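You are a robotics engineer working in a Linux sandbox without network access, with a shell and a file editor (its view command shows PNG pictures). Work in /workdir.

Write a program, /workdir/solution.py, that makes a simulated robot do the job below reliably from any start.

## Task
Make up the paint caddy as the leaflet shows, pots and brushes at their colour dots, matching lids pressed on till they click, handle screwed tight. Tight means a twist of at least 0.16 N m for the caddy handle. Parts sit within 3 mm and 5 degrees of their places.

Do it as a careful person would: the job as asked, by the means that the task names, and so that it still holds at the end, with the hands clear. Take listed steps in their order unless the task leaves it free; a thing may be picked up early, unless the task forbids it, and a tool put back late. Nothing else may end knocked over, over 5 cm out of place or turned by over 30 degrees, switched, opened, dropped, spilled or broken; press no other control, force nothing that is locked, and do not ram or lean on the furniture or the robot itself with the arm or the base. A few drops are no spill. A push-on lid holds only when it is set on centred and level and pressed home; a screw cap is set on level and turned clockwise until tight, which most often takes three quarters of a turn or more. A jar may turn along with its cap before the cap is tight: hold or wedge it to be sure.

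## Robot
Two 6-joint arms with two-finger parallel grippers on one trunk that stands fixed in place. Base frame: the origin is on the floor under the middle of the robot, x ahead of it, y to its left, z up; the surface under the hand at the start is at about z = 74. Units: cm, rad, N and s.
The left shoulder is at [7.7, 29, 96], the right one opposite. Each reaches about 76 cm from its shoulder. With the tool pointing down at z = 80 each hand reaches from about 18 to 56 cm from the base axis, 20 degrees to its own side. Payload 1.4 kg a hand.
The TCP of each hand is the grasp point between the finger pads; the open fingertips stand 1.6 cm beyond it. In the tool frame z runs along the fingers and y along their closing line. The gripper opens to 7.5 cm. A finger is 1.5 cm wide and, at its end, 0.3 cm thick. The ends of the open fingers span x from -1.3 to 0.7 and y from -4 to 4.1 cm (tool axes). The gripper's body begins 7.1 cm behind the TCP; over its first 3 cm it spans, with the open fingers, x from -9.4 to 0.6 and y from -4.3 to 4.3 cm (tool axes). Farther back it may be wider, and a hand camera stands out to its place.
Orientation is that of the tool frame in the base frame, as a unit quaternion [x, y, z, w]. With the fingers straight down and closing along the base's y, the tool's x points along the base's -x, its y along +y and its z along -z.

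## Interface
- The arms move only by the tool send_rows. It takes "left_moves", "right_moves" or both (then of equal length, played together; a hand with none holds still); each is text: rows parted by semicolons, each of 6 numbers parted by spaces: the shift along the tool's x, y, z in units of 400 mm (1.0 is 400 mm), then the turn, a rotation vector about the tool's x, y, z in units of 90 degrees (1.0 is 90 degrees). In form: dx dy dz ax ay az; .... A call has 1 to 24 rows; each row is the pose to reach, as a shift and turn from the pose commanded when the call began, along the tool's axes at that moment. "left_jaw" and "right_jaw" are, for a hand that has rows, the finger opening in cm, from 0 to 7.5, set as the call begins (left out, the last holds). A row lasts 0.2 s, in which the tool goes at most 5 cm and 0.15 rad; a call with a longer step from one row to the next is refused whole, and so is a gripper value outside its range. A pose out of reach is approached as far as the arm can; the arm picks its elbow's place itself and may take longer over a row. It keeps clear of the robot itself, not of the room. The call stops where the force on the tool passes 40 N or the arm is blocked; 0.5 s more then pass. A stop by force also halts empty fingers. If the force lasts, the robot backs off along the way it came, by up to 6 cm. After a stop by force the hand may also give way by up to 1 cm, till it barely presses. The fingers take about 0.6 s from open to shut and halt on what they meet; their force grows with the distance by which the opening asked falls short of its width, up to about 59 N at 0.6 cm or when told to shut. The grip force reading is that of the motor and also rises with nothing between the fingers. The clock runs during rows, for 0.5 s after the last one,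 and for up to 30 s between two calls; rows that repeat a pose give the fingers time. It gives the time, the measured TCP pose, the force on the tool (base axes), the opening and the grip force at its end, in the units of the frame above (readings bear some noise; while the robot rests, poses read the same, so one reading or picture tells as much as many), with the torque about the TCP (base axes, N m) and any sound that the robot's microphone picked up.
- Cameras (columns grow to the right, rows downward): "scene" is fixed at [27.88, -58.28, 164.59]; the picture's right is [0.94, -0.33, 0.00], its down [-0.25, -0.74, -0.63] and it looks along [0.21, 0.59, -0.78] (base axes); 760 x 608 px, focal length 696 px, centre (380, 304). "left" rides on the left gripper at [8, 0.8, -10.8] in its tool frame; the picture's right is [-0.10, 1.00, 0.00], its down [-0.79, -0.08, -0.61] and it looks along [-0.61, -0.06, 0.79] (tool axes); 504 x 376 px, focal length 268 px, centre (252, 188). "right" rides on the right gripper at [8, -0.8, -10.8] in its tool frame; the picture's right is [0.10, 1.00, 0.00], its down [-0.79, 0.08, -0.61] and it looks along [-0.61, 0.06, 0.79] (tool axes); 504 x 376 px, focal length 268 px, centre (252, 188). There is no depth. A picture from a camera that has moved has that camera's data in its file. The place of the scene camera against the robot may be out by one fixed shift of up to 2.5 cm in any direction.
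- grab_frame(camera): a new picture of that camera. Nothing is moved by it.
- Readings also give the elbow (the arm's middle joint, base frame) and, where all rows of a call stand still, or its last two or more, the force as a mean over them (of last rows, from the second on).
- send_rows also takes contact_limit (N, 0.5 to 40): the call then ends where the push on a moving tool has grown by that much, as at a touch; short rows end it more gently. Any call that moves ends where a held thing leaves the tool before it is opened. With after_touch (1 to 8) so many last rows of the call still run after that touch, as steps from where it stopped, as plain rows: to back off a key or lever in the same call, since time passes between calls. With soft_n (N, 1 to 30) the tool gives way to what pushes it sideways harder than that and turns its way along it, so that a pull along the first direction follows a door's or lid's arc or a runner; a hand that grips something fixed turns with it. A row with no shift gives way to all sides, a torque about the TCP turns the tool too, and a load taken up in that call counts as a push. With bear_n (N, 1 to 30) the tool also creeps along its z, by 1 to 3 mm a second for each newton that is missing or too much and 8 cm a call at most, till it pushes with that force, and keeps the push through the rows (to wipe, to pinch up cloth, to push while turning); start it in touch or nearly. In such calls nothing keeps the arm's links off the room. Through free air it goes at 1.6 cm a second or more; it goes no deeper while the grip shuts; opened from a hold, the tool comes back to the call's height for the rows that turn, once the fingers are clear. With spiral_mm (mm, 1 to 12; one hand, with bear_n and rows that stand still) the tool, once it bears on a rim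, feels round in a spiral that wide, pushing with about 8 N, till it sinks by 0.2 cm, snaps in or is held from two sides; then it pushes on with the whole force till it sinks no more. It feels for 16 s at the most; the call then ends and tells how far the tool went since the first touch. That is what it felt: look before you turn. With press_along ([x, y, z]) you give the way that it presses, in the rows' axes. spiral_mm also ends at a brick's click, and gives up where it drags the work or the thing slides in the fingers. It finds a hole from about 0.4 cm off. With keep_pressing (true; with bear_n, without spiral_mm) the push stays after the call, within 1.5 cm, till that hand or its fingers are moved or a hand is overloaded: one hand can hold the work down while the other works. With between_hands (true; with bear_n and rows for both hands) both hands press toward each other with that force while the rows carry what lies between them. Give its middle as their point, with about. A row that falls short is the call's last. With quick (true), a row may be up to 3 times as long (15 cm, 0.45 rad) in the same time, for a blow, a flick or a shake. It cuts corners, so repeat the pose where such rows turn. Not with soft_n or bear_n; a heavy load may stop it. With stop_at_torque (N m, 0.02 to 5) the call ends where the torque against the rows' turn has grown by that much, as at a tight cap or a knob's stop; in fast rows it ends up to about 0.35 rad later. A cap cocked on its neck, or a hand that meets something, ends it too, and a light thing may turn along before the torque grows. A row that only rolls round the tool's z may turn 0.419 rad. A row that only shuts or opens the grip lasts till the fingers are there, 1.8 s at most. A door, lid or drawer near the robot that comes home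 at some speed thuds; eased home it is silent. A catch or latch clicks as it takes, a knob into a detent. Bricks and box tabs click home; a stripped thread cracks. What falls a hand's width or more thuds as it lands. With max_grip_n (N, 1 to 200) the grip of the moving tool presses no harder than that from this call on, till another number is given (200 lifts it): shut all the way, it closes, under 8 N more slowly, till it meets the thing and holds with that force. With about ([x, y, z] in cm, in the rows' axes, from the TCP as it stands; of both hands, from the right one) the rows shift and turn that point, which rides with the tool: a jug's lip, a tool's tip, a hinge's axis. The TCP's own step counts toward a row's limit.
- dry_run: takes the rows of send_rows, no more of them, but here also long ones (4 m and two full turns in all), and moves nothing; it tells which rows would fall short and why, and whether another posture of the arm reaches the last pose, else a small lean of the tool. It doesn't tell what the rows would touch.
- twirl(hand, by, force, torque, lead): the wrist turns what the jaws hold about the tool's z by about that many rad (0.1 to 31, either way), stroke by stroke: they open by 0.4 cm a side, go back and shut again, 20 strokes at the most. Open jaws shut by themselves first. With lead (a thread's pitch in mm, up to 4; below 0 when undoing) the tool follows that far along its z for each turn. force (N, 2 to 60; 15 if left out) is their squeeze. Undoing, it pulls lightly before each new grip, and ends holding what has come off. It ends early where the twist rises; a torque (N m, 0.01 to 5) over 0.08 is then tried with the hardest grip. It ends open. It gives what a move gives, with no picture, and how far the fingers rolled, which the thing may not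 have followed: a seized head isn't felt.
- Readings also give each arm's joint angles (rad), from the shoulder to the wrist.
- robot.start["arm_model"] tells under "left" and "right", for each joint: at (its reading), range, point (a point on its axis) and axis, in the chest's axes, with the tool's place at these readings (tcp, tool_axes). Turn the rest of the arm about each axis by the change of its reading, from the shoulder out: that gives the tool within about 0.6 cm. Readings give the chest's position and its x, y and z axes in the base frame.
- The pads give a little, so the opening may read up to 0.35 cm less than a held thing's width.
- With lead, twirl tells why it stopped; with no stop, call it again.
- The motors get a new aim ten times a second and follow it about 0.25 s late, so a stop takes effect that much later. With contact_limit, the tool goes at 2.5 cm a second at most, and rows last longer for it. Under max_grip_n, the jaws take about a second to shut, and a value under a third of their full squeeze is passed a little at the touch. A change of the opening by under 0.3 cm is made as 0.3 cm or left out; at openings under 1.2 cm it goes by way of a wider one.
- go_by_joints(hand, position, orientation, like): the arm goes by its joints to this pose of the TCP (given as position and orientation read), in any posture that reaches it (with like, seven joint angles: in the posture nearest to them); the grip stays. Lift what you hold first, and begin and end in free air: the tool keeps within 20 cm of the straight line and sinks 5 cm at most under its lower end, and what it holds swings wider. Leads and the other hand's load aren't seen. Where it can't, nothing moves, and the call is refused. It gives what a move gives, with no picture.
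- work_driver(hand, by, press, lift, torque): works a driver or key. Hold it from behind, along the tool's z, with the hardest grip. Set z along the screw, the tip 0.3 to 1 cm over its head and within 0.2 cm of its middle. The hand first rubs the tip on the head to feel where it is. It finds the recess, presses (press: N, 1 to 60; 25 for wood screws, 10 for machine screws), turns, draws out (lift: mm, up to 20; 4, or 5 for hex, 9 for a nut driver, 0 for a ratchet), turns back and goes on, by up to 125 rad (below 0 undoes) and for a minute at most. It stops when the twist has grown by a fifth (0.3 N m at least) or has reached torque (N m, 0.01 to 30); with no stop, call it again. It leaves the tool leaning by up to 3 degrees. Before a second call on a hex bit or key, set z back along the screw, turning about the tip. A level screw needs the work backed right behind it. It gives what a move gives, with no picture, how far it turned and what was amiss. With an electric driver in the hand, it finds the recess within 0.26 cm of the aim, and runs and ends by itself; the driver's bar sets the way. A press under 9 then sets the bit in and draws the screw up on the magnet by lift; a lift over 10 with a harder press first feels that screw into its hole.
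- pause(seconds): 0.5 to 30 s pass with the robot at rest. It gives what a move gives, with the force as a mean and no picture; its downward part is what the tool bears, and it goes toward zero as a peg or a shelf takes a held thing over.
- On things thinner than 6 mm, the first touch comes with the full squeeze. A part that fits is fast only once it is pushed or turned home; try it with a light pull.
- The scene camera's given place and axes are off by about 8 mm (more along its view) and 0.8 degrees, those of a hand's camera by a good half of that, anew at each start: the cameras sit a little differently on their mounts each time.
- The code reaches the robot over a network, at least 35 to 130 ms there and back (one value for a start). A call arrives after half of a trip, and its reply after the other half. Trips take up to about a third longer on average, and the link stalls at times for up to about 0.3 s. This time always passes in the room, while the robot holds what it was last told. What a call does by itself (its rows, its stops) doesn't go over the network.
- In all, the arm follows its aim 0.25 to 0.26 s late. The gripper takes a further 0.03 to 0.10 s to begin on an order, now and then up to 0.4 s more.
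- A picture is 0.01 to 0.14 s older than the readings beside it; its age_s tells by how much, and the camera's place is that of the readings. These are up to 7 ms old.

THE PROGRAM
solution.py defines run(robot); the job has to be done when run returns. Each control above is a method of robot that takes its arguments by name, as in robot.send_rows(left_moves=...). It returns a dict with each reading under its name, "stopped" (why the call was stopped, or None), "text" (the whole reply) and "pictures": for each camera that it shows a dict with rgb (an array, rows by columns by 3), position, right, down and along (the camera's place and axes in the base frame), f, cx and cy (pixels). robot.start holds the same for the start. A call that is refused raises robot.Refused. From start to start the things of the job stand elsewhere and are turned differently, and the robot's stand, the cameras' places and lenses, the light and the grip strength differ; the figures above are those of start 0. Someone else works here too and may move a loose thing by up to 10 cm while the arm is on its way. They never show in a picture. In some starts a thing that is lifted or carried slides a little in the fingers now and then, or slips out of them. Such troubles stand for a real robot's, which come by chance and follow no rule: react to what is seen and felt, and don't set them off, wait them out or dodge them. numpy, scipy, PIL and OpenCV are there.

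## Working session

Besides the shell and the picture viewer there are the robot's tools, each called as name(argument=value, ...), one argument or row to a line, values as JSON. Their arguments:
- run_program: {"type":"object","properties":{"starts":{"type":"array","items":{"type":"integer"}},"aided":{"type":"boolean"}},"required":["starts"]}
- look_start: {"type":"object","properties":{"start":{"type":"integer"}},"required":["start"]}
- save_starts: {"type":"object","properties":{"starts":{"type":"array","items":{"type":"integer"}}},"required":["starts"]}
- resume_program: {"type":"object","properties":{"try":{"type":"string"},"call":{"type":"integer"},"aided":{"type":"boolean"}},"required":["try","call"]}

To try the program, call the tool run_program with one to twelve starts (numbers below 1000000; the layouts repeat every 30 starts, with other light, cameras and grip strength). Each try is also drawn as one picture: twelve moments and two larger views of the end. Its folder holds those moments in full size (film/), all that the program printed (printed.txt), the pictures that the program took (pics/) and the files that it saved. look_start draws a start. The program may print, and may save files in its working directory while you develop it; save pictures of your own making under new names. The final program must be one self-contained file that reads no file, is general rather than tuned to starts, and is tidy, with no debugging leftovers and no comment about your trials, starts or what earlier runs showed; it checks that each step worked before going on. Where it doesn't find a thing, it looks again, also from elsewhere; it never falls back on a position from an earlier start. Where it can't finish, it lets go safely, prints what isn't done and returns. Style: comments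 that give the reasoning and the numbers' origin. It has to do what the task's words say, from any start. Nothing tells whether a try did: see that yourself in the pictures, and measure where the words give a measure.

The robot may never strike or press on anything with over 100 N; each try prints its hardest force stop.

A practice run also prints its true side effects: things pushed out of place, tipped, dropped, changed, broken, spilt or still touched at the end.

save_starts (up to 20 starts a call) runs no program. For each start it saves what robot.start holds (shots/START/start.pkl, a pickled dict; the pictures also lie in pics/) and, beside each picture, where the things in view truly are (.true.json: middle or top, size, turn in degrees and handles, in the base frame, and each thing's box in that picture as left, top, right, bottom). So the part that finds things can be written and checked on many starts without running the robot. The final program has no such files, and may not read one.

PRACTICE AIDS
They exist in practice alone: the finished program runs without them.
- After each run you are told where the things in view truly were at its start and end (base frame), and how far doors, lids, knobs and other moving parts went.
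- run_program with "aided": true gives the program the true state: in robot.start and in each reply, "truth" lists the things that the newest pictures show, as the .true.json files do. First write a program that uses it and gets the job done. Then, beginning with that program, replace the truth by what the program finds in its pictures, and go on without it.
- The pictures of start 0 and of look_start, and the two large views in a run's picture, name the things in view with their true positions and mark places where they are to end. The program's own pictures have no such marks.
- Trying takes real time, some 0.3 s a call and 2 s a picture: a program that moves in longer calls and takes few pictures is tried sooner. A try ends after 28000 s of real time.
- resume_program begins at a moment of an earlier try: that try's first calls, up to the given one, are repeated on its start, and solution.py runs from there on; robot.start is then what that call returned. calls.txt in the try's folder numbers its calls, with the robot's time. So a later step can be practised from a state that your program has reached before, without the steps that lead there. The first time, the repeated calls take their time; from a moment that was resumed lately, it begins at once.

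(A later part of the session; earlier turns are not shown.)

```bash
cd /workdir/dev; cat src/40_caddy.py src/45_things.py src/47_find.py
```

```text
# ---------------------------------------------------------------- the caddy

TABLE, MAT, DECK = 74.0, 74.9, 78.4  # heights of the table, of the mat on it and of the caddy's top
# The caddy's top as measured in pictures (cm), from the middle of the six pot wells; the long side runs along y.
DECK_BOX = np.array([[-8.98, -18.22], [7.8, 9.52]])
MAT_BOX = np.array([[-11.5, -47.9], [21.1, 41.1]])  # the mat on which it stands
PEG = (7.05, 20.4)  # a pin of 1.4 cm on the mat
WELLS = [(x, y) for x in (4.2, -4.2) for y in (-6.4, 0, 6.4)]
WELL_DOTS = [(x, y) for x in (7.03, -7.24) for y in (-6.4, 0, 6.4)]
HOLES = [(5.3, y) for y in (-11.0, -13.8, -16.6)]
HOLE_DOTS = [(3.72, y) for _, y in HOLES]
BEAKER_WELL, STUD = (-3.5, -14.0), (0.0, -3.2)
CIRCLES = ([(c, 1.86, 28, True) for c in WELLS] + [(BEAKER_WELL, 2.55, 36, True)] + [(c, 0.48, 10, True) for c in HOLES]
           + [(c, 0.61, 14, False) for c in WELL_DOTS] + [(c, 0.42, 10, False) for c in HOLE_DOTS])
WOOD = np.array([200.0, 150, 100])


def woodiness(view):
    """0 to 1 for each pixel: how much it has the orange-brown of the caddy."""
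    r, g, b = np.moveaxis(cv2.GaussianBlur(view.rgb, (0, 0), 1), 2, 0)
    warm = (r - b) / (r + 20)
    hue = (g - b) / np.maximum(r - b, 1)
    return np.clip((warm - 0.12) / 0.15, 0, 1) * np.clip(1.6 - np.abs(hue - 0.48) / 0.22, 0, 1)


class Caddy:
    """The caddy's place. Everything else is measured against it, so an error in it shifts the whole scene alike."""

    def __init__(self, p, heading):
        self.p, self.R = np.r_[p, DECK], rot('z', heading)
        self.mat = self.p, self.R  # the mat stays where it is when the caddy is shifted
        points, outward, self.owner = [], [], []
        for i, (centre, radius, count, _) in enumerate(CIRCLES):
            points.append(np.r_[centre, 0] + ring(radius, count))
            outward.append(ring(1, count))
            self.owner += [i] * count
        corners = self.corners()
        for a, b in zip(corners, np.roll(corners, -1, 0)):
            points.append(a + (b - a) * np.linspace(0.03, 0.97, 26)[:, None])
            outward.append(np.tile(unit(np.cross(b - a, UP)), (26, 1)))
            self.owner += [-1] * 26
        self.points, self.outward, self.owner = np.vstack(points), np.vstack(outward), np.array(self.owner)

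    @staticmethod
    def corners():
        (x0, y0), (x1, y1) = DECK_BOX
        return np.array([[x0, y0, 0], [x1, y0, 0], [x1, y1, 0], [x0, y1, 0]])

    def at(self, xy, z=DECK):
        return self.p + self.R @ np.r_[xy, z - DECK]

    def local(self, P):
        return (P - self.p) @ self.R

    def inside(self, P, box):
        """How far inside a box (in the axes of the caddy's top, or else of the mat) the points lie; below 0 outside."""
        p, R = (self.p, self.R) if box is DECK_BOX else self.mat
        xy = ((P - p) @ R)[..., :2]
        return np.minimum(xy - box[0], box[1] - xy).min(-1)

    def ground(self, P):
        return np.where(self.inside(P, DECK_BOX) > 0, DECK, np.where(self.inside(P, MAT_BOX) > 0, MAT, TABLE))

    def outline(self, view, p, R):
        P, outward = p + self.points @ R.T, self.outward @ R.T
        # The colour steps outward: from a dark well or a dot of whatever colour to wood, and from wood to grey.
        centres = p + np.array([np.r_[c[0], 0] for c in CIRCLES]) @ R.T
        dots = WOOD - sample(view.rgb, view.project(centres))
        steps = np.where(np.array([c[3] for c in CIRCLES])[:, None], [110, 90, 70], dots)
        tint = unit(np.vstack([steps, [-0.75, 0, 0.66]]))[self.owner]
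        # A side that faces the camera is of the same wood as the top, so the edge between them is left out.
        keep = (self.owner >= 0) | (np.sum((view.p - P) * outward, 1) < 0)
        return P[keep], view.normals(P, np.cross(R[:, 2], outward))[keep], tint[keep]

    @staticmethod
    def template(xy):
        """How bright the wood is at points of the caddy's top: 1 on it, less in the wells and 0 beside it."""
        value = np.all((xy > DECK_BOX[0]) & (xy < DECK_BOX[1]), -1).astype(np.float32)
        for centre, radius, _, _ in CIRCLES[:7]:
            value[norm(xy - centre, axis=-1) < radius] = 0.5
        return value

    @classmethod
    def search(cls, view, middle, half, headings):
        """The best match in the picture, laid flat at the caddy's height, within `half` cm of `middle`: score, p, heading."""
        cell, size = 0.4, 21.0
        axis = np.arange(-half - size, half + size, cell)
        flat = np.stack(np.meshgrid(middle[0] + axis, middle[1] + axis, indexing='ij'), -1)
        P = np.concatenate([flat, np.full(flat.shape[:2] + (1,), DECK)], -1)
        uv = view.project(P)
        shown = view.shows(uv) & ((P - view.p) @ view.R[:, 2] > 2)
        wood = sample((woodiness(view) * view.rgb[..., 0]).astype(np.float32), uv) * shown
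        wood = np.minimum(wood / np.percentile(np.r_[wood[wood > 30], 255], 60), 1)
        local = np.stack(np.meshgrid(*[np.arange(-size, size, cell)] * 2, indexing='ij'), -1)
        best = (-np.inf,)
        for heading in headings:
            shape = cls.template(local @ rot('z', heading)[:2, :2])
            # Least squares over the shown pixels, against a picture without any caddy.
            gain = (2 * cv2.matchTemplate(wood.astype(np.float32), shape, cv2.TM_CCORR)
                    - cv2.matchTemplate(shown.astype(np.float32), shape ** 2, cv2.TM_CCORR)) / np.sum(shape ** 2)
            i, j = np.unravel_index(gain.argmax(), gain.shape)
            if gain[i, j] > best[0]:
                best = gain[i, j], flat[i, j] + size, heading
        return best

    def measure(self, view, rough):
        """Fits the caddy in a picture; `rough` when the camera's place may be off by centimetres and degrees."""
        if not rough:
            return align([view], self.outline, self.p, self.R, spread(0.6, 1.2), (7, 4, 3, 2, 2), 7)
        heading = rotvec(self.R)[2]
        _, xy, heading = self.search(view, self.p, 12, heading + rad(np.arange(-12, 13, 2)))
        p = np.r_[xy, DECK]
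        fits = [align([view], self.outline, view.p + scale * (p - view.p), rot('z', heading), spread(3, 6),
                      (14, 12, 10, 8, 6, 4, 3, 2, 2), 7) for scale in (1, 0.93, 1.07)]
        return max(fits, key=lambda fit: fit.matched)


# ---------------------------------------------------------------- the loose things

SILHOUETTE, RIM, FADED = range(3)


class Shape:
    """A body of revolution: convex parts, each a list of (radius, height over the middle) in cm."""

    def __init__(self, parts, rim=None, plain=None, glossy=False):
        self.parts, self.rim = parts, rim  # `rim` is a circle on top that shows as an edge inside the outline
        self.glossy = glossy
        self.plain = len(parts) if plain is None else plain  # how many parts are round enough to be fitted
        self.clouds = [np.vstack([ring(r, 48) + h * UP for r, h in part]) for part in parts]
        self.radius, self.half = np.vstack(parts).max(0)

    def above(self, height):
        """What shows of it when it stands in a hole up to that height."""
        radii, heights = np.transpose(self.parts[0])
        first = [(np.interp(height, heights, radii), height)] + [point for point in self.parts[0] if point[1] > height]
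        return Shape([first] + self.parts[1:], self.rim, self.plain, self.glossy)

    def edges(self, view, p, R):
        """Points on its edges, their normals in the picture and their sorts: SILHOUETTE, RIM or FADED."""
        polygons, found = [], []
        for cloud in self.clouds:
            P = p + cloud @ R.T
            uv = view.project(P)
            order = cv2.convexHull(uv.astype(np.float32), returnPoints=False)[:, 0]
            side = np.roll(uv[order], -1, 0) - uv[order]
            polygons.append((P[order], uv[order], unit(np.c_[side[:, 1], -side[:, 0]]), np.cumsum(norm(side, axis=1))))
        for i, (P, _, normals, length) in enumerate(polygons[:self.plain]):
            count = int(np.clip(length[-1] / 2.5, 20, 100))
            at = (np.arange(count) + 0.5) * length[-1] / count
            k = np.minimum(np.searchsorted(length, at), len(P) - 1)
            back = ((length[k] - at) / (np.diff(length, prepend=0)[k] + 1e-9))[:, None]
            points = P[k] * back + P[(k + 1) % len(P)] * (1 - back)
            uv, keep = view.project(points), np.ones(count, bool)
            for _, corners, outward, _ in polygons[:i] + polygons[i + 1:]:
                keep &= (uv @ outward.T - np.sum(corners * outward, 1)).max(1) > 0.3
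            # Seen within 33 degrees of its axis, a glossy wall mirrors the ground and fades into it.
            faded = (self.glossy and i == 0 and unit(view.p - p) @ R[:, 2] > 0.84) & ((points - p) @ R[:, 2] < 1)
            found.append((points[keep], normals[k][keep], np.where(faded, FADED, SILHOUETTE)[keep]))
        if self.rim:
            outward = ring(1, 40) @ R.T
            P = p + self.rim[0] * outward + self.rim[1] * R[:, 2]
            toward = unit(view.p - P)
            keep = (np.sum(toward * outward, 1) > 0.25 - 0.3 * self.glossy) & (toward @ R[:, 2] > 0.1)
            found.append((P[keep], view.normals(P, np.cross(R[:, 2], outward))[keep], np.full(keep.sum(), RIM)))
        return [np.concatenate(column) for column in zip(*found)]

    def outline(self, view, p, R):
        P, normals, sorts = self.edges(view, p, R)
        return P[sorts != FADED], normals[sorts != FADED], None


SHAPES = {
    'pot': Shape([[(1.58, -2.1), (1.79, -1.86), (1.79, 1.42)], [(1.61, 1.42), (1.61, 2.1)]], rim=(1.61, 2.1), glossy=True),
    'lid': Shape([[(1.94, -0.55), (1.96, 0.55)]], rim=(1.96, 0.55)),
    'beaker': Shape([[(2.5, -3.3), (2.5, 3.3)]], rim=(2.38, 3.3)),
    'handle': Shape([[(0.91, -5.35), (0.91, -3.4), (0.66, 0.67)], [(0.66, 0.67), (0.89, 2.88)],
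                     [(0.89, 2.88), (1.56, 3.48), (1.56, 4.79), (1.11, 5.35)]]),
    'brush': Shape([[(0.28, -8.4), (0.435, -8.1), (0.435, 1.2), (0.38, 3.6)], [(0.38, 3.6), (0.8, 6.3), (0.8, 8.4)]], plain=1),
}


SEAT = {'pot': 78.4, 'lid': 80.5, 'beaker': 79.6, 'brush': 84.0, 'handle': 83.75}  # heights of their middles when in place
SUNK = {'pot': SHAPES['pot'].above(0), 'beaker': SHAPES['beaker'].above(-1.2), 'brush': SHAPES['brush'].above(-5.4)}


def upright(axis):
    """Axes whose z lies along `axis`, by the shortest turn from upright."""
    side = np.cross(UP, axis)
    return turn(unit(side) * np.arctan2(norm(side), axis[2]))


class Thing:
    """A loose thing; p (its middle) and R (z along its axis, to its top) are None until it has been seen."""

    def __init__(self, kind, colour):
        self.kind, self.colour, self.shape = kind, colour, SHAPES[kind]
        self.name = '%s %s' % (colour, kind)
        self.size = np.hypot(self.shape.radius, self.shape.half)
        self.p = self.R = self.held = None
        self.lost = True  # p, if any, is only where it was last
        self.views = []  # the pictures that show it at p
        self.barren = []  # spots where it seemed to be and was not
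        self.home, self.placed = None, False  # its place on the caddy's top, and whether it is there

    def lying(self, count):
        """The height of its middle and its axes when it lies on its side, for so many directions."""
        rise = 0.065 if self.kind == 'handle' else 0  # it lies on its knob and its foot
        height = {'handle': 1.27, 'brush': 0.45}.get(self.kind, self.shape.radius)
        return [(height, upright(unit(axis + rise * UP))) for axis in ring(1, count)]

    def distance(self, P):
        along = (P - self.p) @ self.R[:, 2]
        across = np.sqrt(np.maximum(np.sum((P - self.p) ** 2, -1) - along ** 2, 0))
        least = np.inf
        for part in self.shape.parts[-2:] if self.kind == 'pot' else self.shape.parts:
            (_, low), (radius, high) = np.min(part, 0), np.max(part, 0)
            a, b = across - radius, np.abs(along - (low + high) / 2) - (high - low) / 2
            least = np.minimum(least, np.hypot(np.maximum(a, 0), np.maximum(b, 0)) + np.minimum(np.maximum(a, b), 0))
        return least

    def hulls(self):
        return [self.p + cloud[::3] @ self.R.T for cloud in self.shape.clouds]

    def balls(self, p, R):
        """Points on its surface as balls without radius, for a middle at p and axes R."""
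        heights = np.linspace(-self.shape.half, self.shape.half, int(self.shape.half) + 2)
        radii = np.interp(heights, *np.vstack(self.shape.parts).T[::-1])
        P = np.vstack([ring(r, 8 if r > 1 else 4) + h * UP for r, h in zip(radii, heights)])
        return np.c_[p + P @ R.T, np.zeros(len(P))]


# ---------------------------------------------------------------- finding things

# Hue (degrees) and saturation of the paints in opponent colours, once the table has been made grey.
HUES = {'red': (33, 0.6), 'orange': (53, 0.52), 'yellow': (78, 0.5), 'green': (165, 0.35), 'teal': (-147, 0.33),
        'blue': (-109, 0.52), 'purple': (-58, 0.27), 'brown': (39, 0.25)}
SURE = 0.35  # the least rating at which a thing counts as seen
WORK_BOX = np.array([[-34.0, -64], [22, 56]])  # the table before the leaflet, in the caddy's axes


class Tones:
    """A picture's colours freed from its cast and exposure: the mat has brightness 1 and the bare table 1.5."""

    def __init__(self, view, caddy):
        grid = np.stack(np.meshgrid(np.arange(-32, 18, 1.5), np.arange(-56, 46, 1.5), [MAT - DECK]), -1).reshape(-1, 3)
        P = caddy.p + grid @ caddy.R.T
        P = P[view.shows(view.project(P)) & (caddy.inside(P, DECK_BOX) < -1) & ((P - view.p) @ view.R[:, 2] > 2)]
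        ground = sample(view.rgb, view.project(P)) / np.where(caddy.ground(P) == TABLE, 1.5, 1)[:, None]
        ground = ground[(np.ptp(ground, axis=1) < 0.45 * ground.mean(1)) & (ground.mean(1) > 50)]
        grey = np.median(ground, 0) if len(ground) > 8 else np.full(3, 130.0)
        image = cv2.GaussianBlur(view.rgb, (0, 0), 0.8) / grey.astype(np.float32)
        opponent = image @ OPPONENT.T.astype(np.float32)
        self.light = image.mean(2)
        self.hue = deg(np.arctan2(opponent[..., 2], opponent[..., 1]))
        self.saturation = np.hypot(opponent[..., 1], opponent[..., 2]) / (1.73 * self.light + 0.02)
        dy, dx = np.gradient(opponent, axis=(0, 1))
        self.tensor = np.dstack([np.sum(dx * dx, 2), np.sum(dx * dy, 2), np.sum(dy * dy, 2)])
        self.maps = {}

    def like(self, colour):
        """0 to 1 for each pixel: how well it has that colour."""
        if colour not in self.maps:
            def ramp(x, zero, one):
                return np.clip((x - zero) / (one - zero), 0, 1)
            if colour in HUES:
                hue, saturation = HUES[colour]
                like = ramp(np.abs((self.hue - hue + 180) % 360 - 180), 16, 9) * ramp(self.saturation / saturation, 0.35, 0.65)
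                if colour == 'orange':  # the caddy has nearly that hue, at a saturation of 0.25
                    like *= ramp(self.saturation, 0.3, 0.4)
                if colour == 'brown':
                    like *= ramp(self.saturation, 0.48, 0.38) * ramp(self.light, 0.95, 0.75)
            else:
                low, high = {'black': ((0, 0.05), (0.62, 0.5)), 'grey': ((0.2, 0.3), (1.4, 1.15)),
                             'white': ((1.1, 1.4), (9, 8)), 'shaded white': ((0.4, 0.8), (9, 8))}[colour]
                like = ramp(self.saturation, 0.2, 0.12) * ramp(self.light, *low) * ramp(self.light, *high)
            self.maps[colour] = like.astype(np.float32)
        return self.maps[colour]

    def striking(self, colour):
        """What sets a thing of that colour off from its ground: the light of a white top, the dark of the beaker's mouth."""
        if colour == 'white':
            return self.like(colour) * np.clip(self.light - 1, 0, 0.9) * 2
        return self.like(colour) * np.clip(4.5 - 5 * self.light, 0, 1) if colour == 'grey' else self.like(colour)

    def rate(self, view, colour, uv, normals, sorts):
        """For outlines (any leading axes): the sum of each point's evidence, 0 to 1, and how many points are in view."""
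        def pick(image, offset):
            at = np.rint(uv + offset * normals).astype(int)
            return image[np.clip(at[..., 1], 0, image.shape[0] - 1), np.clip(at[..., 0], 0, image.shape[1] - 1)]
        xx, xy, yy = np.moveaxis(pick(self.tensor, 0), -1, 0)
        across = xx * normals[:, 0] ** 2 + 2 * xy * normals[:, 0] * normals[:, 1] + yy * normals[:, 1] ** 2
        edge = np.sqrt(np.maximum(3 * across - 2 * (xx + yy), 0))  # nothing for an edge over 35 degrees askew
        like = self.like('shaded white' if colour == 'white' else colour)
        value = np.where(sorts == FADED, 0.55, edge / (edge + 0.012) * pick(like, -2.5))
        if colour not in ('white', 'grey'):  # these two are also the colours of the ground
            value = value * (1 - 0.7 * (sorts != RIM) * pick(like, 2.5))
        shown = view.shows(uv)
        return np.sum(value * shown, -1), shown.sum(-1)


class Finder:
    """Finds things by colour and outline in pictures whose cameras' places are known."""

    def __init__(self, caddy):
        self.caddy = caddy

    def tones(self, view):
        if not hasattr(view, 'tones'):
            view.tones = Tones(view, self.caddy)
        return view.tones

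    def spots(self, view, thing, near, radius):
        """Up to four points, at about the thing's height, where the picture has a blob of its colour and size."""
        cell, height = 0.35, {'brush': MAT + 7.5, 'beaker': MAT + 6}.get(thing.kind, MAT + thing.shape.half * 0.5)
        axis = np.arange(-radius - 8, radius + 8, cell)
        P = np.stack(np.meshgrid(near[0] + axis, near[1] + axis, [height]), -1)[:, :, 0]
        uv = view.project(P)
        shown = view.shows(uv) & ((P - view.p) @ view.R[:, 2] > 3)
        flat = sample(self.tones(view).striking(thing.colour), uv) * shown

        def mean(cm):
            return cv2.GaussianBlur(flat, (0, 0), cm / cell) / (cv2.GaussianBlur(shown.astype(np.float32), (0, 0), cm / cell) + 0.05)
        size = 1.8 if thing.kind in ('brush', 'handle') else 1.1
        blob = mean(size) - mean(2.2 * size)
        peak = (blob == ndimage.maximum_filter(blob, 9)) & (blob > 0.035) & shown & (norm(P[..., :2] - near[:2], axis=-1) < radius + 4)
        peak &= (self.caddy.inside(P, WORK_BOX) > 0) & (norm(P - view.p, axis=-1) < 55)
        return P[peak][np.argsort(-blob[peak])[:4]]

    def stances(self, thing, view, spot):
        """The ways in which the thing may rest about that spot: middle and axes."""
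        shape, ray = thing.shape, spot - view.p

        def rest(R, height, anchor=0.0):
            # `anchor` is the place along its axis of what the spot shows.
            point = spot
            for _ in range(2):
                point = view.p + ray * (self.caddy.ground(point) + height + anchor * R[2, 2] - view.p[2]) / ray[2]
            return point - anchor * R[:, 2], R
        anchor = {'beaker': 3.0, 'brush': -0.9}.get(thing.kind, 0)
        found = [rest(np.eye(3), shape.half, anchor)]
        p = found[0][0]
        if thing.kind in ('pot', 'lid', 'beaker') and -shape.radius - 2 < self.caddy.inside(p, MAT_BOX) < 1.5:
            # Half on the mat, it leans away from it by 13 to 28 degrees.
            away = min((self.caddy.mat[1] @ v for v in ring(1, 4)), key=lambda v: self.caddy.inside(p + v, MAT_BOX))
            found.append((view.p + ray * (MAT + shape.half - 0.3 - view.p[2]) / ray[2], upright(unit(UP + 0.36 * away))))
        if self.caddy.inside(p, DECK_BOX) > -2:
            found.append(rest(np.eye(3), SEAT[thing.kind] - DECK, anchor))
        if thing.kind != 'lid':
            found += [rest(R, height, -2.4 * (thing.kind == 'brush')) for height, R in thing.lying({'handle': 24, 'brush': 36}.get(thing.kind, 12))]
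        return found

    def shape(self, thing, p, R):
        """What shows of the thing at that pose: a brush can only stand in a hole."""
        standing = R[2, 2] > 0.95
        in_well = self.caddy.inside(p, DECK_BOX) > 0 and p[2] - thing.shape.half < DECK - 1
        return SUNK[thing.kind] if standing and (thing.kind == 'brush' or thing.kind in SUNK and in_well) else thing.shape

    def guesses(self, view, thing, spot):
        """The three stances whose outlines, shifted about the spot, suit the picture best."""
        scale = view.f / ((spot - view.p) @ view.R[:, 2])
        steps = np.linspace(-1, 1, 17) * np.clip(0.45 * thing.shape.half, 1.8, 2.4) * scale
        shifts = np.stack(np.meshgrid(steps, steps), -1).reshape(-1, 1, 2)
        found = []
        for p, R in self.stances(thing, view, spot):
            P, normals, sorts = self.shape(thing, p, R).edges(view, p, R)
            some = slice(None, None, len(P) // 30 + 1)
            value, count = self.tones(view).rate(view, thing.colour, view.project(P[some]) + shifts, normals[some], sorts[some])
            value = value / (count + 0.15 * len(P[some]) + 1)
            ray = view.R @ np.r_[(view.project(p) + shifts[value.argmax(), 0] - view.centre) / view.f, 1]
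            found.append((value.max() + 0.05 * (R[2, 2] > 0.8), view.p + ray * (p[2] - view.p[2]) / ray[2], R))
        return [f for f in sorted(found, key=lambda f: -f[0])[:3] if f[0] > 0.3]

    def rating(self, views, thing, p, R):
        """The evidence for the thing at that pose, 0 to 1; few points in view count as little evidence."""
        total, count, white = 0, 12, []
        for view in views:
            P, normals, sorts = self.shape(thing, p, R).edges(view, p, R)
            value, shown = self.tones(view).rate(view, thing.colour, view.project(P), normals, sorts)
            total, count = total + value, count + shown
            crown = view.project(p + ring(0.7, 6) + UP * (thing.shape.half if R[2, 2] > 0.7 else thing.shape.radius))
            white += list(sample(view.tones.like('white'), crown[view.shows(crown)]))
        # A white thing's walls are as grey as the mat; only what faces up is surely bright.
        return total / count * (np.mean(white or 0) if thing.colour == 'white' else 1)

    def seeing(self, views, p, things, most=5):
        """The nearest views that show the point p, with the given things hidden where they stand before it."""
        views = [v for v in views if (p - v.p) @ v.R[:, 2] > 4 and v.shows(v.project(p + ring(1.5, 6) @ v.R.T)).sum() >= 2]
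        views = sorted(views, key=lambda v: norm(p - v.p))[:most]
        deck = Box(self.caddy.p, self.caddy.R, (*DECK_BOX[0], MAT - DECK), (*DECK_BOX[1], 0)).hulls()
        for view in views:
            self.tones(view)
        return [v.covered([hull for t in things if norm((t.p - v.p)[:2]) < norm((p - v.p)[:2]) for hull in t.hulls()]
                          + (deck if self.behind_deck(v.p, p) else [])) for v in views]

    def behind_deck(self, eye, p):
        return self.caddy.inside(p, DECK_BOX) < 0 < self.caddy.inside(eye + (p - eye) * np.linspace(0, 1, 30)[:, None], DECK_BOX).max()

    def unsteady(self, thing, p, R):
        """1 if the thing could not stay like that at the mat's edge, else 0."""
        if thing.kind in ('brush', 'handle') or R[2, 2] < 0.7 or self.caddy.inside(p, DECK_BOX) > -2:
            return 0
        out = -self.caddy.inside(p, MAT_BOX)
        return int(0.5 < out < thing.shape.radius - 0.6 if R[2, 2] > 0.99 else not -0.3 < out < thing.shape.radius + 0.6)

    def refine(self, views, thing, p, R, others, loose=1.0):
        """Fits the thing from that pose on: its score, middle and axes. What stands level on the ground stays so."""
        seeing = self.seeing(views, p, others)
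        tilt, sink = (0.5, 0.15) if R[2, 2] > 0.999 else (5, 0.25)
        fit = align(seeing, self.shape(thing, p, R).outline, p, R, spread((loose, loose, sink), (tilt, tilt, 12)), (7, 5, 3, 2))
        # The share of edges found within a pixel tells stances apart more sharply than the rating does.
        score = self.rating(seeing, thing, fit.p, fit.R) * (0.65 + 0.5 * fit.matched / (fit.visible + 1))
        return score + 0.04 * (R[2, 2] > 0.999) - 0.12 * self.unsteady(thing, fit.p, fit.R), fit.p, fit.R

    def candidates(self, views, thing, near, radius, others):
        """The best pose that the thing may have at each of up to four spots within `radius` of `near`."""
        guesses = []
        for view in views:
            self.tones(view)
            view = view.covered([hull for t in others for hull in t.hulls()])
            guesses += [guess for spot in self.spots(view, thing, near, radius) for guess in self.guesses(view, thing, spot)]
        groups = []
        for _, p, R in sorted(guesses, key=lambda guess: -guess[0]):
            group = next((group for group in groups if norm(p - group[0][0]) < 3.5), None)
            if group is None:
                groups.append([(p, R)])
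            elif len(group) < 5 and not any(norm(p - q) < 0.6 and R[:, 2] @ axes[:, 2] > 0.97 for q, axes in group):
                group.append((p, R))
        found = []
        for group in groups[:4]:
            best = max((self.refine(views, thing, p, R, others) for p, R in group), key=lambda fit: fit[0])
            _, p, R = best
            rivals = [(p, upright(R[:, 2] * [-1, -1, 1]))] if R[2, 2] < 0.7 else []  # which end is its top?
            if thing.kind in ('pot', 'lid') and R[2, 2] < 0.99:
                rivals += [(np.r_[q[:2], self.caddy.ground(q) + thing.shape.half], np.eye(3)) for q in (p, p + R[:, 2] * thing.shape.half)]
            found.append(max([best] + [self.refine(views, thing, *rival, others) for rival in rivals], key=lambda fit: fit[0]))
        return [fit for fit in found if fit[0] > SURE and norm((fit[1] - near)[:2]) < radius and self.caddy.inside(fit[1], WORK_BOX) > 0
                and all(t.distance(fit[1]) > 0.15 for t in others) and all(norm(fit[1] - spot) > 1.5 for spot in thing.barren)]

    def assign(self, views, wanted, near, radius, known, sure=SURE):
        """Gives the wanted things their poses and returns those that were not found."""
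        known = list(known)
        # Paints first: they are the surest, and then hide what lies behind them.
        for colour in ('red', 'yellow', 'green', 'blue', 'orange', 'purple', 'teal', 'black', 'white', 'grey', 'brown'):
            group = [thing for thing in wanted if thing.colour == colour]
            options = [self.candidates(views, thing, near, radius, known) + [(sure, None, None)] for thing in group]
            # A pot and its lid look alike from above, so they are given their spots together.
            choices = [choice for choice in itertools.product(*options)
                       if all(a[1] is None or b[1] is None or norm((a[1] - b[1])[:2]) > 3 for a, b in itertools.combinations(choice, 2))]
            for thing, (rating, p, R) in zip(group, max(choices, key=lambda choice: sum(fit[0] for fit in choice))):
                if p is not None:
                    thing.p, thing.R, thing.lost, thing.views = p, R, False, self.seeing(views, p, known)
                    if DEBUG: print('  found', thing.name, '%.2f' % rating, self.caddy.local(p), R[:, 2]); thing.rating = rating
                    known.append(thing)
        return [thing for thing in wanted if thing not in known]


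PAINTS = ('red', 'yellow', 'white', 'black', 'green', 'blue')
BRUSHES = ('orange', 'purple', 'teal')
KIT = ([('pot', c) for c in PAINTS] + [('lid', c) for c in PAINTS] + [('brush', c) for c in BRUSHES]
       + [('beaker', 'grey'), ('handle', 'brown')])
```

```bash
cd /workdir/dev; cat src/50_plan.py src/55_grasp.py src/70_bench.py
```

```text
# ---------------------------------------------------------------- keeping clear

class Box:
    def __init__(self, p, R, low, high, ground=False):
        self.p, self.R, self.half = p + R @ (np.add(low, high) / 2), R, np.subtract(high, low) / 2
        self.size, self.ground = norm(self.half), ground

    def distance(self, P):
        d = np.abs((P - self.p) @ self.R) - self.half
        return norm(np.maximum(d, 0), axis=-1) + np.minimum(d.max(-1), 0)

    def hulls(self):
        return [self.p + (np.array(list(itertools.product((-1, 1), repeat=3))) * self.half) @ self.R.T]


class Ball:
    def __init__(self, p, size):
        self.p, self.size = p, size

    def distance(self, P):
        return norm(P - self.p, axis=-1) - self.size


def hand_balls(arm, gap, load=True):
    """The hand and what it holds as balls (x, y, z, radius) in tool axes."""
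    camera = arm.mount[0] - arm.mount[1][:, 2] * 1.3
    balls = [np.c_[finger(side, gap), np.zeros(len(FINGER))] for side in (-1, 1)] + [np.c_[PALM, np.zeros(len(PALM))]]
    balls.append([(-4.4, 0, -11, 3.3), (-4.4, 0, -15, 3.3), (-4.4, 0, -18, 3.5), (*camera, 1.7), (5, 0, -12.4, 1), (2, 0, -12.4, 1)])
    if load and arm.load:
        balls.append(arm.load.balls(*arm.load.held))
    return np.vstack(balls)


def hand_hulls(arm):
    """The fingers, the body and the camera of a hand as convex bodies."""
    p, R = arm.pose()
    body = [(x, y, z) for x in (0.6, -9.4) for y in (-4.3, 4.3) for z in (-4.7, -19)]
    camera = [(x, y, z) for x in (0, 10) for y in (-2.6, 2.6) for z in (-9.5, -14)]
    return [p + np.array(part) @ R.T for part in (finger(-1, arm.gap), finger(1, arm.gap), body, camera)]


def arm_balls(arm, q):
    """Wrist, forearm and elbow as middles and radii; the wrist's motor stands out 9 cm along its axis."""
    axes, points, _, _ = arm.chain(q)
    elbow, hinge, wrist, out = points[..., 2, :], points[..., 3, :], points[..., 4, :], -axes[..., 4, :]
    middles = [wrist + 3 * out, wrist + 7 * out, hinge] + [elbow + t * (hinge - elbow) for t in (0, 0.25, 0.5, 0.75)]
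    return np.stack(middles, -2), np.array([3.6, 3.6, 5, 6, 4.5, 4.5, 4.5])


def clearance(arm, q, balls, obstacles, reaching=0.0):
    """The least distance (cm) of hand and arm from the obstacles, for each row of readings q.

    When `reaching` for something, the fingertips count as that much farther from the ground than they are.
    """
    q = np.nan_to_num(q)
    p, R = arm.pose(q)
    middles, radii = arm_balls(arm, q)
    P = np.concatenate([p[..., None, :] + balls[:, :3] @ np.swapaxes(R, -1, -2), middles], -2)
    radii = np.r_[balls[:, 3], radii]
    grace = np.r_[reaching * (balls[:, 2] > -2), np.zeros(middles.shape[-2])]
    least = np.minimum((P[..., 2] - radii + grace).min(-1) - TABLE, 6)
    low, high = P.reshape(-1, 3).min(0), P.reshape(-1, 3).max(0)
    for obstacle in obstacles:
        if norm(obstacle.p - np.clip(obstacle.p, low, high)) < obstacle.size + 9:
            least = np.minimum(least, (obstacle.distance(P) - radii + grace * getattr(obstacle, 'ground', 0)).min(-1))
    return least


def between(a, b, count):
    return a[..., None, :] + (b - a)[..., None, :] * (np.arange(1, count + 1) / count)[:, None]


def route(arm, goal, obstacles, gap, wanted=2.0):
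    """Readings from the present posture to `goal`: straight in joint space where that is clear, else by two via points."""
    balls = hand_balls(arm, gap)
    start = arm.q
    ends = clearance(arm, np.array([start, goal]), balls, obstacles)

    def shortfall(corners):
        # Near its ends the way can't be clearer than they are; from there the room asked for grows with the distance.
        path = np.concatenate([between(a, b, count) for a, b, count in corners], -2)
        tcp = arm.pose(path)[0]
        asked = wanted
        for end, room in zip((start, goal), ends):
            asked = np.minimum(asked, room - 0.2 + 0.25 * norm(tcp - arm.pose(end)[0], axis=-1))
        return np.maximum(asked - clearance(arm, path, balls, obstacles), 0).max(-1)

    def rows(a, b):
        return between(a, b, int(max(norm(arm.pose(a)[0] - arm.pose(b)[0]) / 3, np.abs(b - a).max() / 0.11)) + 1)

    if shortfall([(start, goal, 2 * len(rows(start, goal)))]) <= 0:
        return rows(start, goal)
    random = np.random.default_rng(0)
    best = (np.inf,)
    for wide in (0.4, 0.8, 1.3, 2):
        vias = []
        for end, other in ((start, goal), (goal, start)):
            p, R = arm.pose(end + (other - end) * random.uniform(0, 0.4, (40, 1)) * random.integers(0, 2, (40, 1)))
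            back = unit(np.r_[(arm.kin.base - arm.pose(end)[0])[:2], 0])
            p = p + wide * (random.uniform(2, 14, (40, 1)) * UP + random.uniform(0, 8, (40, 1)) * back + random.normal(0, 1.5, (40, 3)))
            vias.append(arm.readings_for(p, R))
        a, b = (via[(arm.kin.margin(vias[0]) > 0.03) & (arm.kin.margin(vias[1]) > 0.03)] for via in vias)
        if len(a):
            short = shortfall([(start + 0 * a, a, 6), (a, b, 14), (b, goal + 0 * b, 6)])
            cost = 20 * short + norm(a - start, axis=1) + norm(b - a, axis=1) + norm(goal - b, axis=1)
            i = cost.argmin()
            if cost[i] < best[0]:
                best = cost[i], short[i], a[i], b[i]
            if best[1] <= 0:
                break
    if len(best) == 1 or best[1] > 0.6 * wanted:
        raise Trouble('no clear way for the %s arm' % arm.side)
    _, _, a, b = best
    return np.vstack([rows(start, a), rows(a, b), rows(b, goal)])


# ---------------------------------------------------------------- choosing grasps

# All things are round, so a grasp is just how far the fingers lean from the thing's axis (0: from its top, 90: from
# its side); from which side they come (the azimuth) is free, at picking and again at placing.
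LEANS = np.arange(-60, 241, 5)
AZIMUTHS = np.arange(0, 360, 10)
Grip = collections.namedtuple('Grip', 'pad height width force lean lift')
# The thing's axis passes through the point `pad` (tool axes) at `height` over its middle. Then its width (cm), the
# squeeze (N), the lean that suits it best and how far it is lifted at first (cm).
GRIPS = {
    'pot': Grip((0.1, 0, 0.8), 0.7, 3.6, 35, 20, 5),
    'lid': Grip((0.3, 0, 1.25), 0.03, 4.0, 30, 20, 4),
    'beaker': Grip((0.1, 0, 0.7), 1.9, 5.0, 25, 35, 5),
    'brush': Grip((0.1, 0, 0.7), 0.0, 0.9, 50, 65, 6),
    'handle': Grip((0.1, 0, 0.7), 4.1, 3.1, 45, 40, 4),
}
OPENING = 1.6  # how much wider than the thing the fingers come down


def in_hand(thing, lean):
    """The thing's middle and axes in tool axes, for any array of leans."""
    grip = GRIPS[thing.kind]
    R = np.swapaxes(aim(0, lean), -1, -2)
    return grip.pad - grip.height * R[..., 2], R


def way_out(R):
    """The direction in which the open hand comes and goes: half up, half along the fingers."""
    return unit(UP - R[..., 2])


def postures(arm, thing, p, R, held, obstacles, tilt=0):
    """The cost of holding the thing at p and R, for each way `held` in the hand and each azimuth; infinite where it can't be.

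    It also has to be possible to come and go, to lift the thing, and to lean it toward the hand by `tilt` degrees.
    """
    grip = GRIPS[thing.kind]
    spun, back = R @ rot('z', rad(AZIMUTHS)), np.swapaxes(held[1], -1, -2)[:, None]
    axes, tilted = spun @ back, spun @ rot('y', -rad(tilt)) @ back
    tcp = p - apply(axes, held[0][:, None])
    possible = (axes[..., 2, 2] < 0.1) & (np.abs(axes[..., 2, 1]) < 0.55)  # not from below, and closing about level
    tcp, axes, tilted = tcp[possible], axes[possible], tilted[possible]
    q = arm.readings_for(np.stack([tcp, tcp + 2 * way_out(axes), tcp + 5 * way_out(axes), tcp + grip.lift * UP, tcp + 2.5 * UP]),
                         np.stack([axes] * 4 + [tilted]))
    margin = arm.kin.margin(q).min(0)
    room, good = np.zeros(len(tcp)), margin > 0.05
    if good.any():
        room[good] = clearance(arm, q[:, good], hand_balls(arm, grip.width + OPENING, False), obstacles, 1.1).min(0)
    cost = np.full(possible.shape, np.inf)
    # The arm's model is best near the middle of the wrist's range, and a level closing line slips least.
    cost[possible] = np.where(good & (room > 0.4), 3 * np.maximum(1 - margin / 0.22, 0) ** 2 + 4 * np.maximum(1 - room / 1.4, 0) ** 2
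                              + (q[0, :, 4] / 0.9) ** 2 + (q[0, :, 5] / 2) ** 2 + (axes[:, 2, 1] / 0.4) ** 2, np.inf)
    return cost


Hop = collections.namedtuple('Hop', 'arm lean azimuth rest cost')  # `rest` is None if the thing goes straight to its place
REGRASP = 3.0  # the cost of setting a thing down on the way
TILTS = {'pot': 10, 'beaker': 10}  # degrees by which these lean as they enter their wells


def plan(arms, thing, goal, obstacles, rests, failures=0, aside=False):
    """The first hop of the cheapest way to the pose `goal`, or None; rests() gives the poses where it may be set down.

    After failures the costs are shuffled a little, so that another way is tried. With `aside` it must go to a rest first.
    """
    leans = np.array([lean for lean in LEANS if thing.balls(*in_hand(thing, lean))[:, 2].min() > -4.3])  # clear of the palm
    held = in_hand(thing, leans)
    liking = ((leans - GRIPS[thing.kind].lean) / 30) ** 2  # for the last hop, which has to be exact
    first = np.array([postures(arm, thing, thing.p, thing.R, held, obstacles) for arm in arms])
    first += np.random.default_rng(failures).uniform(0, min(failures, 3), first.shape)
    if not np.isfinite(first).any():
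        return None
    stops = [(thing.p, thing.R), goal]
    cost = [first.min(-1), [postures(arm, thing, *goal, held, obstacles, TILTS.get(thing.kind, 0)).min(-1) + liking for arm in arms]]
    for more in (None, rests)[aside:]:
        if more:
            stops += more()
            cost += [[postures(arm, thing, *stop, held, obstacles).min(-1) for arm in arms] for stop in stops[2:]]
        hops = (np.array(cost)[:, None] + np.array(cost)[None]).reshape(len(stops), len(stops), -1)
        places = np.array([stop[0] for stop in stops])
        steps = hops.min(-1) + REGRASP + 0.02 * norm(places[:, None] - places, axis=-1)
        left = np.where(np.arange(len(stops)) == 1, 0, np.inf)  # the cost from each stop to the goal
        for _ in range(3):
            left = np.minimum(left, (steps + left).min(1))
        total = steps[0] + left
        total[:1 + aside] = np.inf
        if total.min() < 2 * REGRASP + 1.5 or more and np.isfinite(total.min()):
            stop = total.argmin()
            side, i = np.unravel_index(hops[0, stop].argmin(), first.shape[:2])
            if DEBUG: print(thing.name, 'plan %.1f' % total.min(), arms[side].side, leans[i], AZIMUTHS[first[side, i].argmin()], stop == 1 or (stops[stop][0].round(0), stops[stop][1][:, 2]))
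            return Hop(arms[side], leans[i], AZIMUTHS[first[side, i].argmin()], None if stop == 1 else stops[stop], total.min())
    return None


# ---------------------------------------------------------------- the work place

class Bench:
    """What is known of the work place, and the arms' ways through it."""

    def __init__(self, robot):
        self.robot = robot
        self.arms = {side: Arm(robot, side) for side in ('left', 'right')}
        self.things = {(kind, colour): Thing(kind, colour) for kind, colour in KIT}
        self.caddy = self.finder = None
        self.rack = []
        self.surveyed = False

    def other(self, arm):
        return self.arms['left' if arm.side == 'right' else 'right']

    # -- what is in the way

    def fixtures(self):
        # The robot's own shelf reaches to x = 15 and z = 91.
        found = [Box(np.zeros(3), np.eye(3), (-20, -45, 60), (16, 45, 92))]
        if self.caddy:
            caddy, (p, R) = self.caddy, self.caddy.mat
            found.append(Box(caddy.p, caddy.R, (*DECK_BOX[0], -4), (*DECK_BOX[1], 0), ground=True))
            found.append(Box(p, R, (*MAT_BOX[0], -6), (*MAT_BOX[1], MAT - DECK), ground=True))
            found.append(Box(p, R, (22, -50, -4), (40, 50, 40)))  # the leaflet's stand behind the mat
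            found += [Ball(caddy.at(STUD, DECK + 0.8), 0.5), Ball(p + R @ np.r_[PEG, MAT + 0.9 - DECK], 0.45)]
        if not self.surveyed:  # anything as tall as a brush may stand anywhere
            found.append(Box(np.zeros(3), np.eye(3), (18, -80, 60), (90, 80, MAT + 17)))
        return found + self.rack

    def standing(self, but=()):
        """The things that have been seen and are in no hand."""
        return [thing for thing in self.things.values() if thing.p is not None and thing.held is None and thing not in but]

    def known(self, but=()):
        return [thing for thing in self.standing(but) if not thing.lost]

    def loads(self):
        for arm in self.arms.values():
            if arm.load:
                arm.load.p, arm.load.R = arm.load_pose()
        return [arm.load for arm in self.arms.values() if arm.load]

    def other_arm(self, arm):
        other = self.other(arm)
        p, R = other.pose()
        hand = [Ball(p + R @ b[:3], b[3]) for b in np.array([(-1, 0, -1, 4.5), (-4, 0, -8, 8), (-4, 0, -15, 5), (8, 0, -12, 3)])]
        return hand + [Ball(middle, radius + 1) for middle, radius in zip(*arm_balls(other, other.q))]

    def obstacles(self, arm):
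        return self.other_arm(arm) + self.fixtures() + self.standing() + [load for load in self.loads() if load is not arm.load]

    def travel(self, arm, goal, jaw=None):
        arm.move(route(arm, goal, self.obstacles(arm), max(jaw or 0, arm.gap)), jaw=jaw)

    def park(self, arm):
        """Draws the arm back to its own side, clear of the other's work and of the table."""
        side = np.sign(arm.kin.base[1])
        goal = arm.kin.solve(arm.kin.base + [24, 16 * side, 5], aim(35 * side, 5))
        if np.abs(goal - arm.q).max() > 0.1:
            self.travel(arm, goal)

    # -- looking

    def viewpoint(self, arm, target, distance, slope, swing=0, roll=0, hiding=()):
        """Readings at which the camera sees `target` in the free half of its picture, from about that distance, that
        many degrees off the vertical and that far round from the line to the shoulder."""
        radial = deg(np.arctan2(*(target - arm.kin.base)[1::-1]))
        grid = np.array(list(itertools.product(range(-60, 61, 15), range(-30, 41, 6), (-10, 0, 10), (0.85, 1, 1.15, 1.35, 1.6))))
        sight = unit(arm.mount[1] @ [0, -0.2, 1])  # 11 degrees above the picture's middle, as the fingers fill the bottom
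        R = aim(radial + swing + grid[:, 0], slope - deg(np.arccos(sight[2])) + grid[:, 1], roll + grid[:, 2])
        q = arm.readings_for(target - R @ arm.mount[0] - (R @ sight) * distance * grid[:, 3:], R)
        cost = (grid[:, 0] / 30) ** 2 + (grid[:, 1] / 14) ** 2 + (grid[:, 2] / 15) ** 2 + (np.log(grid[:, 3]) / 0.22) ** 2
        rays = target - (R @ sight)[:, None] * np.arange(1.5, 0.8 * distance, 0.7)[:, None]
        open_view = np.min([o.distance(rays).min(1) for o in hiding] + [np.ones(len(q))], 0) > 0.4
        order = [i for i in np.argsort(cost) if open_view[i] and arm.kin.margin(q[i]) >= 0.06]
        obstacles = self.obstacles(arm)
        for i in range(0, min(len(order), 400), 40):
            some = q[order[i:i + 40]]
            clear = clearance(arm, some, hand_balls(arm, 7.5), obstacles) > 2.5
            if clear.any():
                return some[clear][0]
        raise Trouble('no place to look from')

    def look(self, arm, rough=False):
        """A picture; where it shows the caddy, it also refines the arm's model and tells if the caddy has been shifted."""
        view = arm.look()
        self.loads()
        for hull in hand_hulls(self.other(arm)):
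            if ((hull - view.p) @ view.R[:, 2]).min() > 1:
                view.cover(hull)
        view.caddy = self.caddy
        if not self.caddy:
            return view
        free = view.covered([hull for thing in self.known() + self.loads() for hull in thing.hulls()])
        fit = self.caddy.measure(free, False)
        if fit.matched < (0.8 if rough else 0.6) * fit.visible and (rough or fit.visible > 120):
            fit = max(fit, self.caddy.measure(free, True), key=lambda fit: fit.matched)
        if DEBUG > 1 or DEBUG and fit.visible > 60 and fit.matched < .7 * fit.visible: print('  look', arm.side, fit.matched, fit.visible)
        if fit.matched > max(50, 0.6 * fit.visible):
            if not rough and fit.matched > 120:
                self.follow_caddy(free, fit)
            arm.note(view, fit, self.caddy.p, self.caddy.R)
            arm.locate(view)
            # What the model still misses is the same for the caddy and the hand in this picture, and drops out.
            free.p, free.R = view.p, view.R
            view.caddy = copy.copy(self.caddy)
            view.caddy.p, view.caddy.R = align([free], self.caddy.outline, self.caddy.p, self.caddy.R,
                                               spread((0.25, 0.25, 0.15), (0.25, 0.25, 0.4)), (5, 3, 2, 2), 7)[:2]
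        return view

    def follow_caddy(self, view, fit):
        """Takes the caddy, with all that is in it, to where it is seen, if that is farther off than the arm's model errs."""
        caddy = self.caddy
        level = align([view], caddy.outline, np.r_[fit.p[:2], DECK], rot('z', np.arctan2(fit.R[1, 0], fit.R[0, 0])),
                      spread((2, 2, 0.1), (0.2, 0.2, 5)), (7, 4, 3, 2, 2), 7)
        shift = norm((level.p + Caddy.corners() @ level.R.T - caddy.p - Caddy.corners() @ caddy.R.T)[:, :2], axis=1).max()
        if DEBUG and shift > .5: print('  caddy shift %.2f' % shift, level.p - caddy.p, level.matched, fit.matched, fit.visible)
        if shift > 0.9 and level.matched > 0.9 * fit.matched:
            caddy.p, caddy.R = np.r_[level.p[:2], DECK], rot('z', np.arctan2(level.R[1, 0], level.R[0, 0]))
            for thing in self.things.values():
                if thing.placed:
                    self.seat(thing)

    def seat(self, thing):
        thing.p, thing.R = self.caddy.at(thing.home, SEAT[thing.kind]), np.eye(3)
        thing.placed, thing.lost, thing.views = True, False, []

    # -- the first look round

    def find_caddy(self):
        """Looks for the caddy from the scene camera and, if an arm is in the way, from the hands."""
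        left, right = self.arms.values()
        for arm, y in ((None, 0), (left, 15), (right, -10), (left, 35), (right, -30)):
            if arm:
                self.park(self.other(arm))
                self.travel(arm, self.viewpoint(arm, np.array([50, y, DECK]), 42, 35))
            view = arm.look() if arm else View(self.robot.grab_frame(camera='scene')['pictures']['scene'])
            score, xy, heading = Caddy.search(view, (50, 0), 45, rad(np.arange(-180, 180, 6)))
            fit = Caddy(xy, heading).measure(view, True)
            if score > 0.4 and fit.matched > max(200, 0.7 * fit.visible):
                ray = fit.p - view.p
                self.caddy = Caddy((view.p + ray * (DECK - view.p[2]) / ray[2])[:2], np.arctan2(fit.R[1, 0], fit.R[0, 0]))
                self.finder = Finder(self.caddy)
                return
        raise Trouble('the caddy is not to be seen')

    def calibrate(self, arm):
        """Looks at the caddy in postures that differ in every joint, with the fingers at several openings."""
        self.park(self.other(arm))
        middle = self.caddy.at(DECK_BOX.mean(0))
        views = []
        for distance, slope, swing, roll, jaw in ((40, 35, 0, 0, 7.5), (36, 30, 40, 15, 3.5), (34, 55, 20, -20, 0.0),
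                                                  (36, 35, -40, -10, 5.5), (42, 60, -15, 20, 1.5), (32, 45, 0, 0, 0.0)):
            self.travel(arm, self.viewpoint(arm, middle, distance, slope, swing, roll), jaw)
            views.append(self.look(arm, rough=True))
            if len(views) in (1, 4, 6):
                arm.fit_fingers(views)
        if len(arm.sightings) < 4:
            raise Trouble('the %s hand does not see the caddy well enough' % arm.side)
        return views

    def peek(self, arm, target, distance, slope, swing, jaw=0, hiding=()):
        """A list with one picture of `target`, or with none if the hand can't get there."""
        try:
            goal = self.viewpoint(arm, target, distance, slope, swing, hiding=hiding)
            path = route(arm, goal, self.obstacles(arm), max(jaw, arm.gap))
        except Trouble:
            return []
        arm.move(path, jaw=jaw)
        return [self.look(arm)]

    def scan(self, arm):
        """Pictures of the arm's half of the table, each part of it from two directions at least."""
        self.park(self.other(arm))
        side, (p, R) = np.sign(arm.kin.base[1]), self.caddy.mat
        return [view for x, y, slope, swing in ((-20, 12, 15, 0), (-22, 34, 15, 0), (-6, 40, 30, -25), (10, 34, 42, 20), (10, 22, 42, -25), (-6, 22, 25, 25))
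                for view in self.peek(arm, p + R @ (x, side * y - 4, MAT - DECK), 34, slope, side * swing)]

    def read_dots(self, views):
        """Gives each pot, lid and brush the well or hole whose dot has its colour."""
        for kinds, colours, places, dots in ((('pot', 'lid'), PAINTS, WELLS, WELL_DOTS), (('brush',), BRUSHES, HOLES, HOLE_DOTS)):
            P = np.array([self.caddy.at(dot) for dot in dots])
            votes = sum(np.array([sample(self.finder.tones(view).like(colour), view.project(P)) for colour in colours])
                        * view.shows(view.project(P)) for view in views)
            if DEBUG: print('dots', linear_sum_assignment(-votes)[1], votes[linear_sum_assignment(-votes)])
            for colour, i in zip(colours, linear_sum_assignment(-votes)[1]):
                for kind in kinds:
                    self.things[kind, colour].home = places[i]
        self.things['beaker', 'grey'].home, self.things['handle', 'brown'].home = BEAKER_WELL, STUD

    def find_rack(self):
        """The brushes' rack, a block of 12 by 3 by 3 cm, lies along the row of those that stand in it."""
        feet = np.array([t.p for t in self.known() if t.kind == 'brush' and t.R[2, 2] > 0.9 and not t.placed])
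        if len(feet) == 3 or len(feet) == 2 and not self.rack:
            along = max((b - a for a, b in itertools.combinations(feet, 2)), key=norm)
            half = 6 if len(feet) == 3 else 8
            self.rack = [Box(np.r_[feet.mean(0)[:2], MAT], rot('z', np.arctan2(along[1], along[0])), (-half, -1.5, 0), (half, 1.5, 3))]

    def survey(self):
        self.find_caddy()
        views = [view for side in ('right', 'left') for step in (self.calibrate, self.scan) for view in step(self.arms[side])]
        for view in views:
            view.arm.locate(view)
        self.read_dots(views)
        missing = self.finder.assign(views, list(self.things.values()), self.caddy.p, 80, [])
        if missing:
            self.finder.assign(self.scan(self.arms['left']) + self.scan(self.arms['right']), missing, self.caddy.p, 80, self.known())
        self.find_rack()
        self.surveyed = True

    # -- keeping track

    def search(self, thing):
        """Finds a thing that is not where it was: first round that place, then all over the table."""
        if DEBUG: print('search', thing.name)
        views, near = [], self.caddy.p if thing.p is None else np.r_[thing.p[:2], self.caddy.ground(thing.p)]
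        arms = sorted(self.arms.values(), key=lambda arm: norm(arm.kin.base - near))
        thing.p = thing.R = None
        for arm in arms:
            self.park(self.other(arm))
            for distance, slope, swing in ((32, 30, -25), (32, 45, 25), (40, 15, 0)):
                views += self.peek(arm, near, distance, slope, swing)
                if len(views) > 1 and not self.finder.assign(views, [thing], near, 22, self.known(), 0.55):
                    return self.find_rack()
            views += self.scan(arm)
            if not self.finder.assign(views, [thing], self.caddy.p, 80, self.known(), 0.5 if arm is arms[0] else SURE):
                return self.find_rack()
        raise Trouble('the %s is not to be seen' % thing.name)

    def review(self, view, target):
        """Marks the things near `target` that should plainly show in this picture and do not."""
        for thing in self.known([target]):
            if not thing.placed and norm(thing.p - target.p) < 16:
                others = self.known([thing])
                for seeing in self.finder.seeing([view], thing.p, others):
                    if seeing.shows(seeing.project(thing.shape.outline(seeing, thing.p, thing.R)[0])).mean() > 0.8:
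                        score = self.finder.refine([view], thing, thing.p, thing.R, others, 0.4)[0]
                        thing.lost = score < 0.25
                        if DEBUG and score < .45: print('  review', thing.name, '%.2f' % score)

    def confirm(self, view, thing):
        """Fits the thing in a close picture. False if it is gone, or lies so differently that the grasp has to be chosen anew."""
        finder, others, before = self.finder, self.known([thing]), (thing.p, thing.R)
        score, p, R = max((finder.refine([view], thing, thing.p + shift, thing.R, others, 0.5) for shift in np.vstack([0 * UP, ring(0.7, 4)])),
                          key=lambda fit: fit[0])
        if DEBUG: print('  confirm %.2f' % score, p - thing.p, deg(rotvec(R @ thing.R.T)))
        if score < 0.4:
            thing.lost = True
            finder.assign([view], [thing], thing.p, 13, others, 0.6)
            return False
        # One picture from near by, with the earlier ones from other sides, tells best how it stands.
        views = [view] + thing.views[:3]
        same = finder.refine(views, thing, p, R, others, 0.3)[0] + 0.04
        for rival, q, axes in finder.candidates(views, thing, p, 2, others):
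            if rival > same and axes[:, 2] @ R[:, 2] < 0.98:
                if DEBUG: print('  rival %.2f %.2f' % (rival, same), q - p, axes[:, 2])
                _, p, R = finder.refine([view], thing, q, axes, others, 0.4)
                same = rival
        thing.p, thing.R, thing.views = p, R, views
        return norm(p - before[0]) < 0.8 and norm(rotvec(R @ before[1].T)) < rad(10)
```

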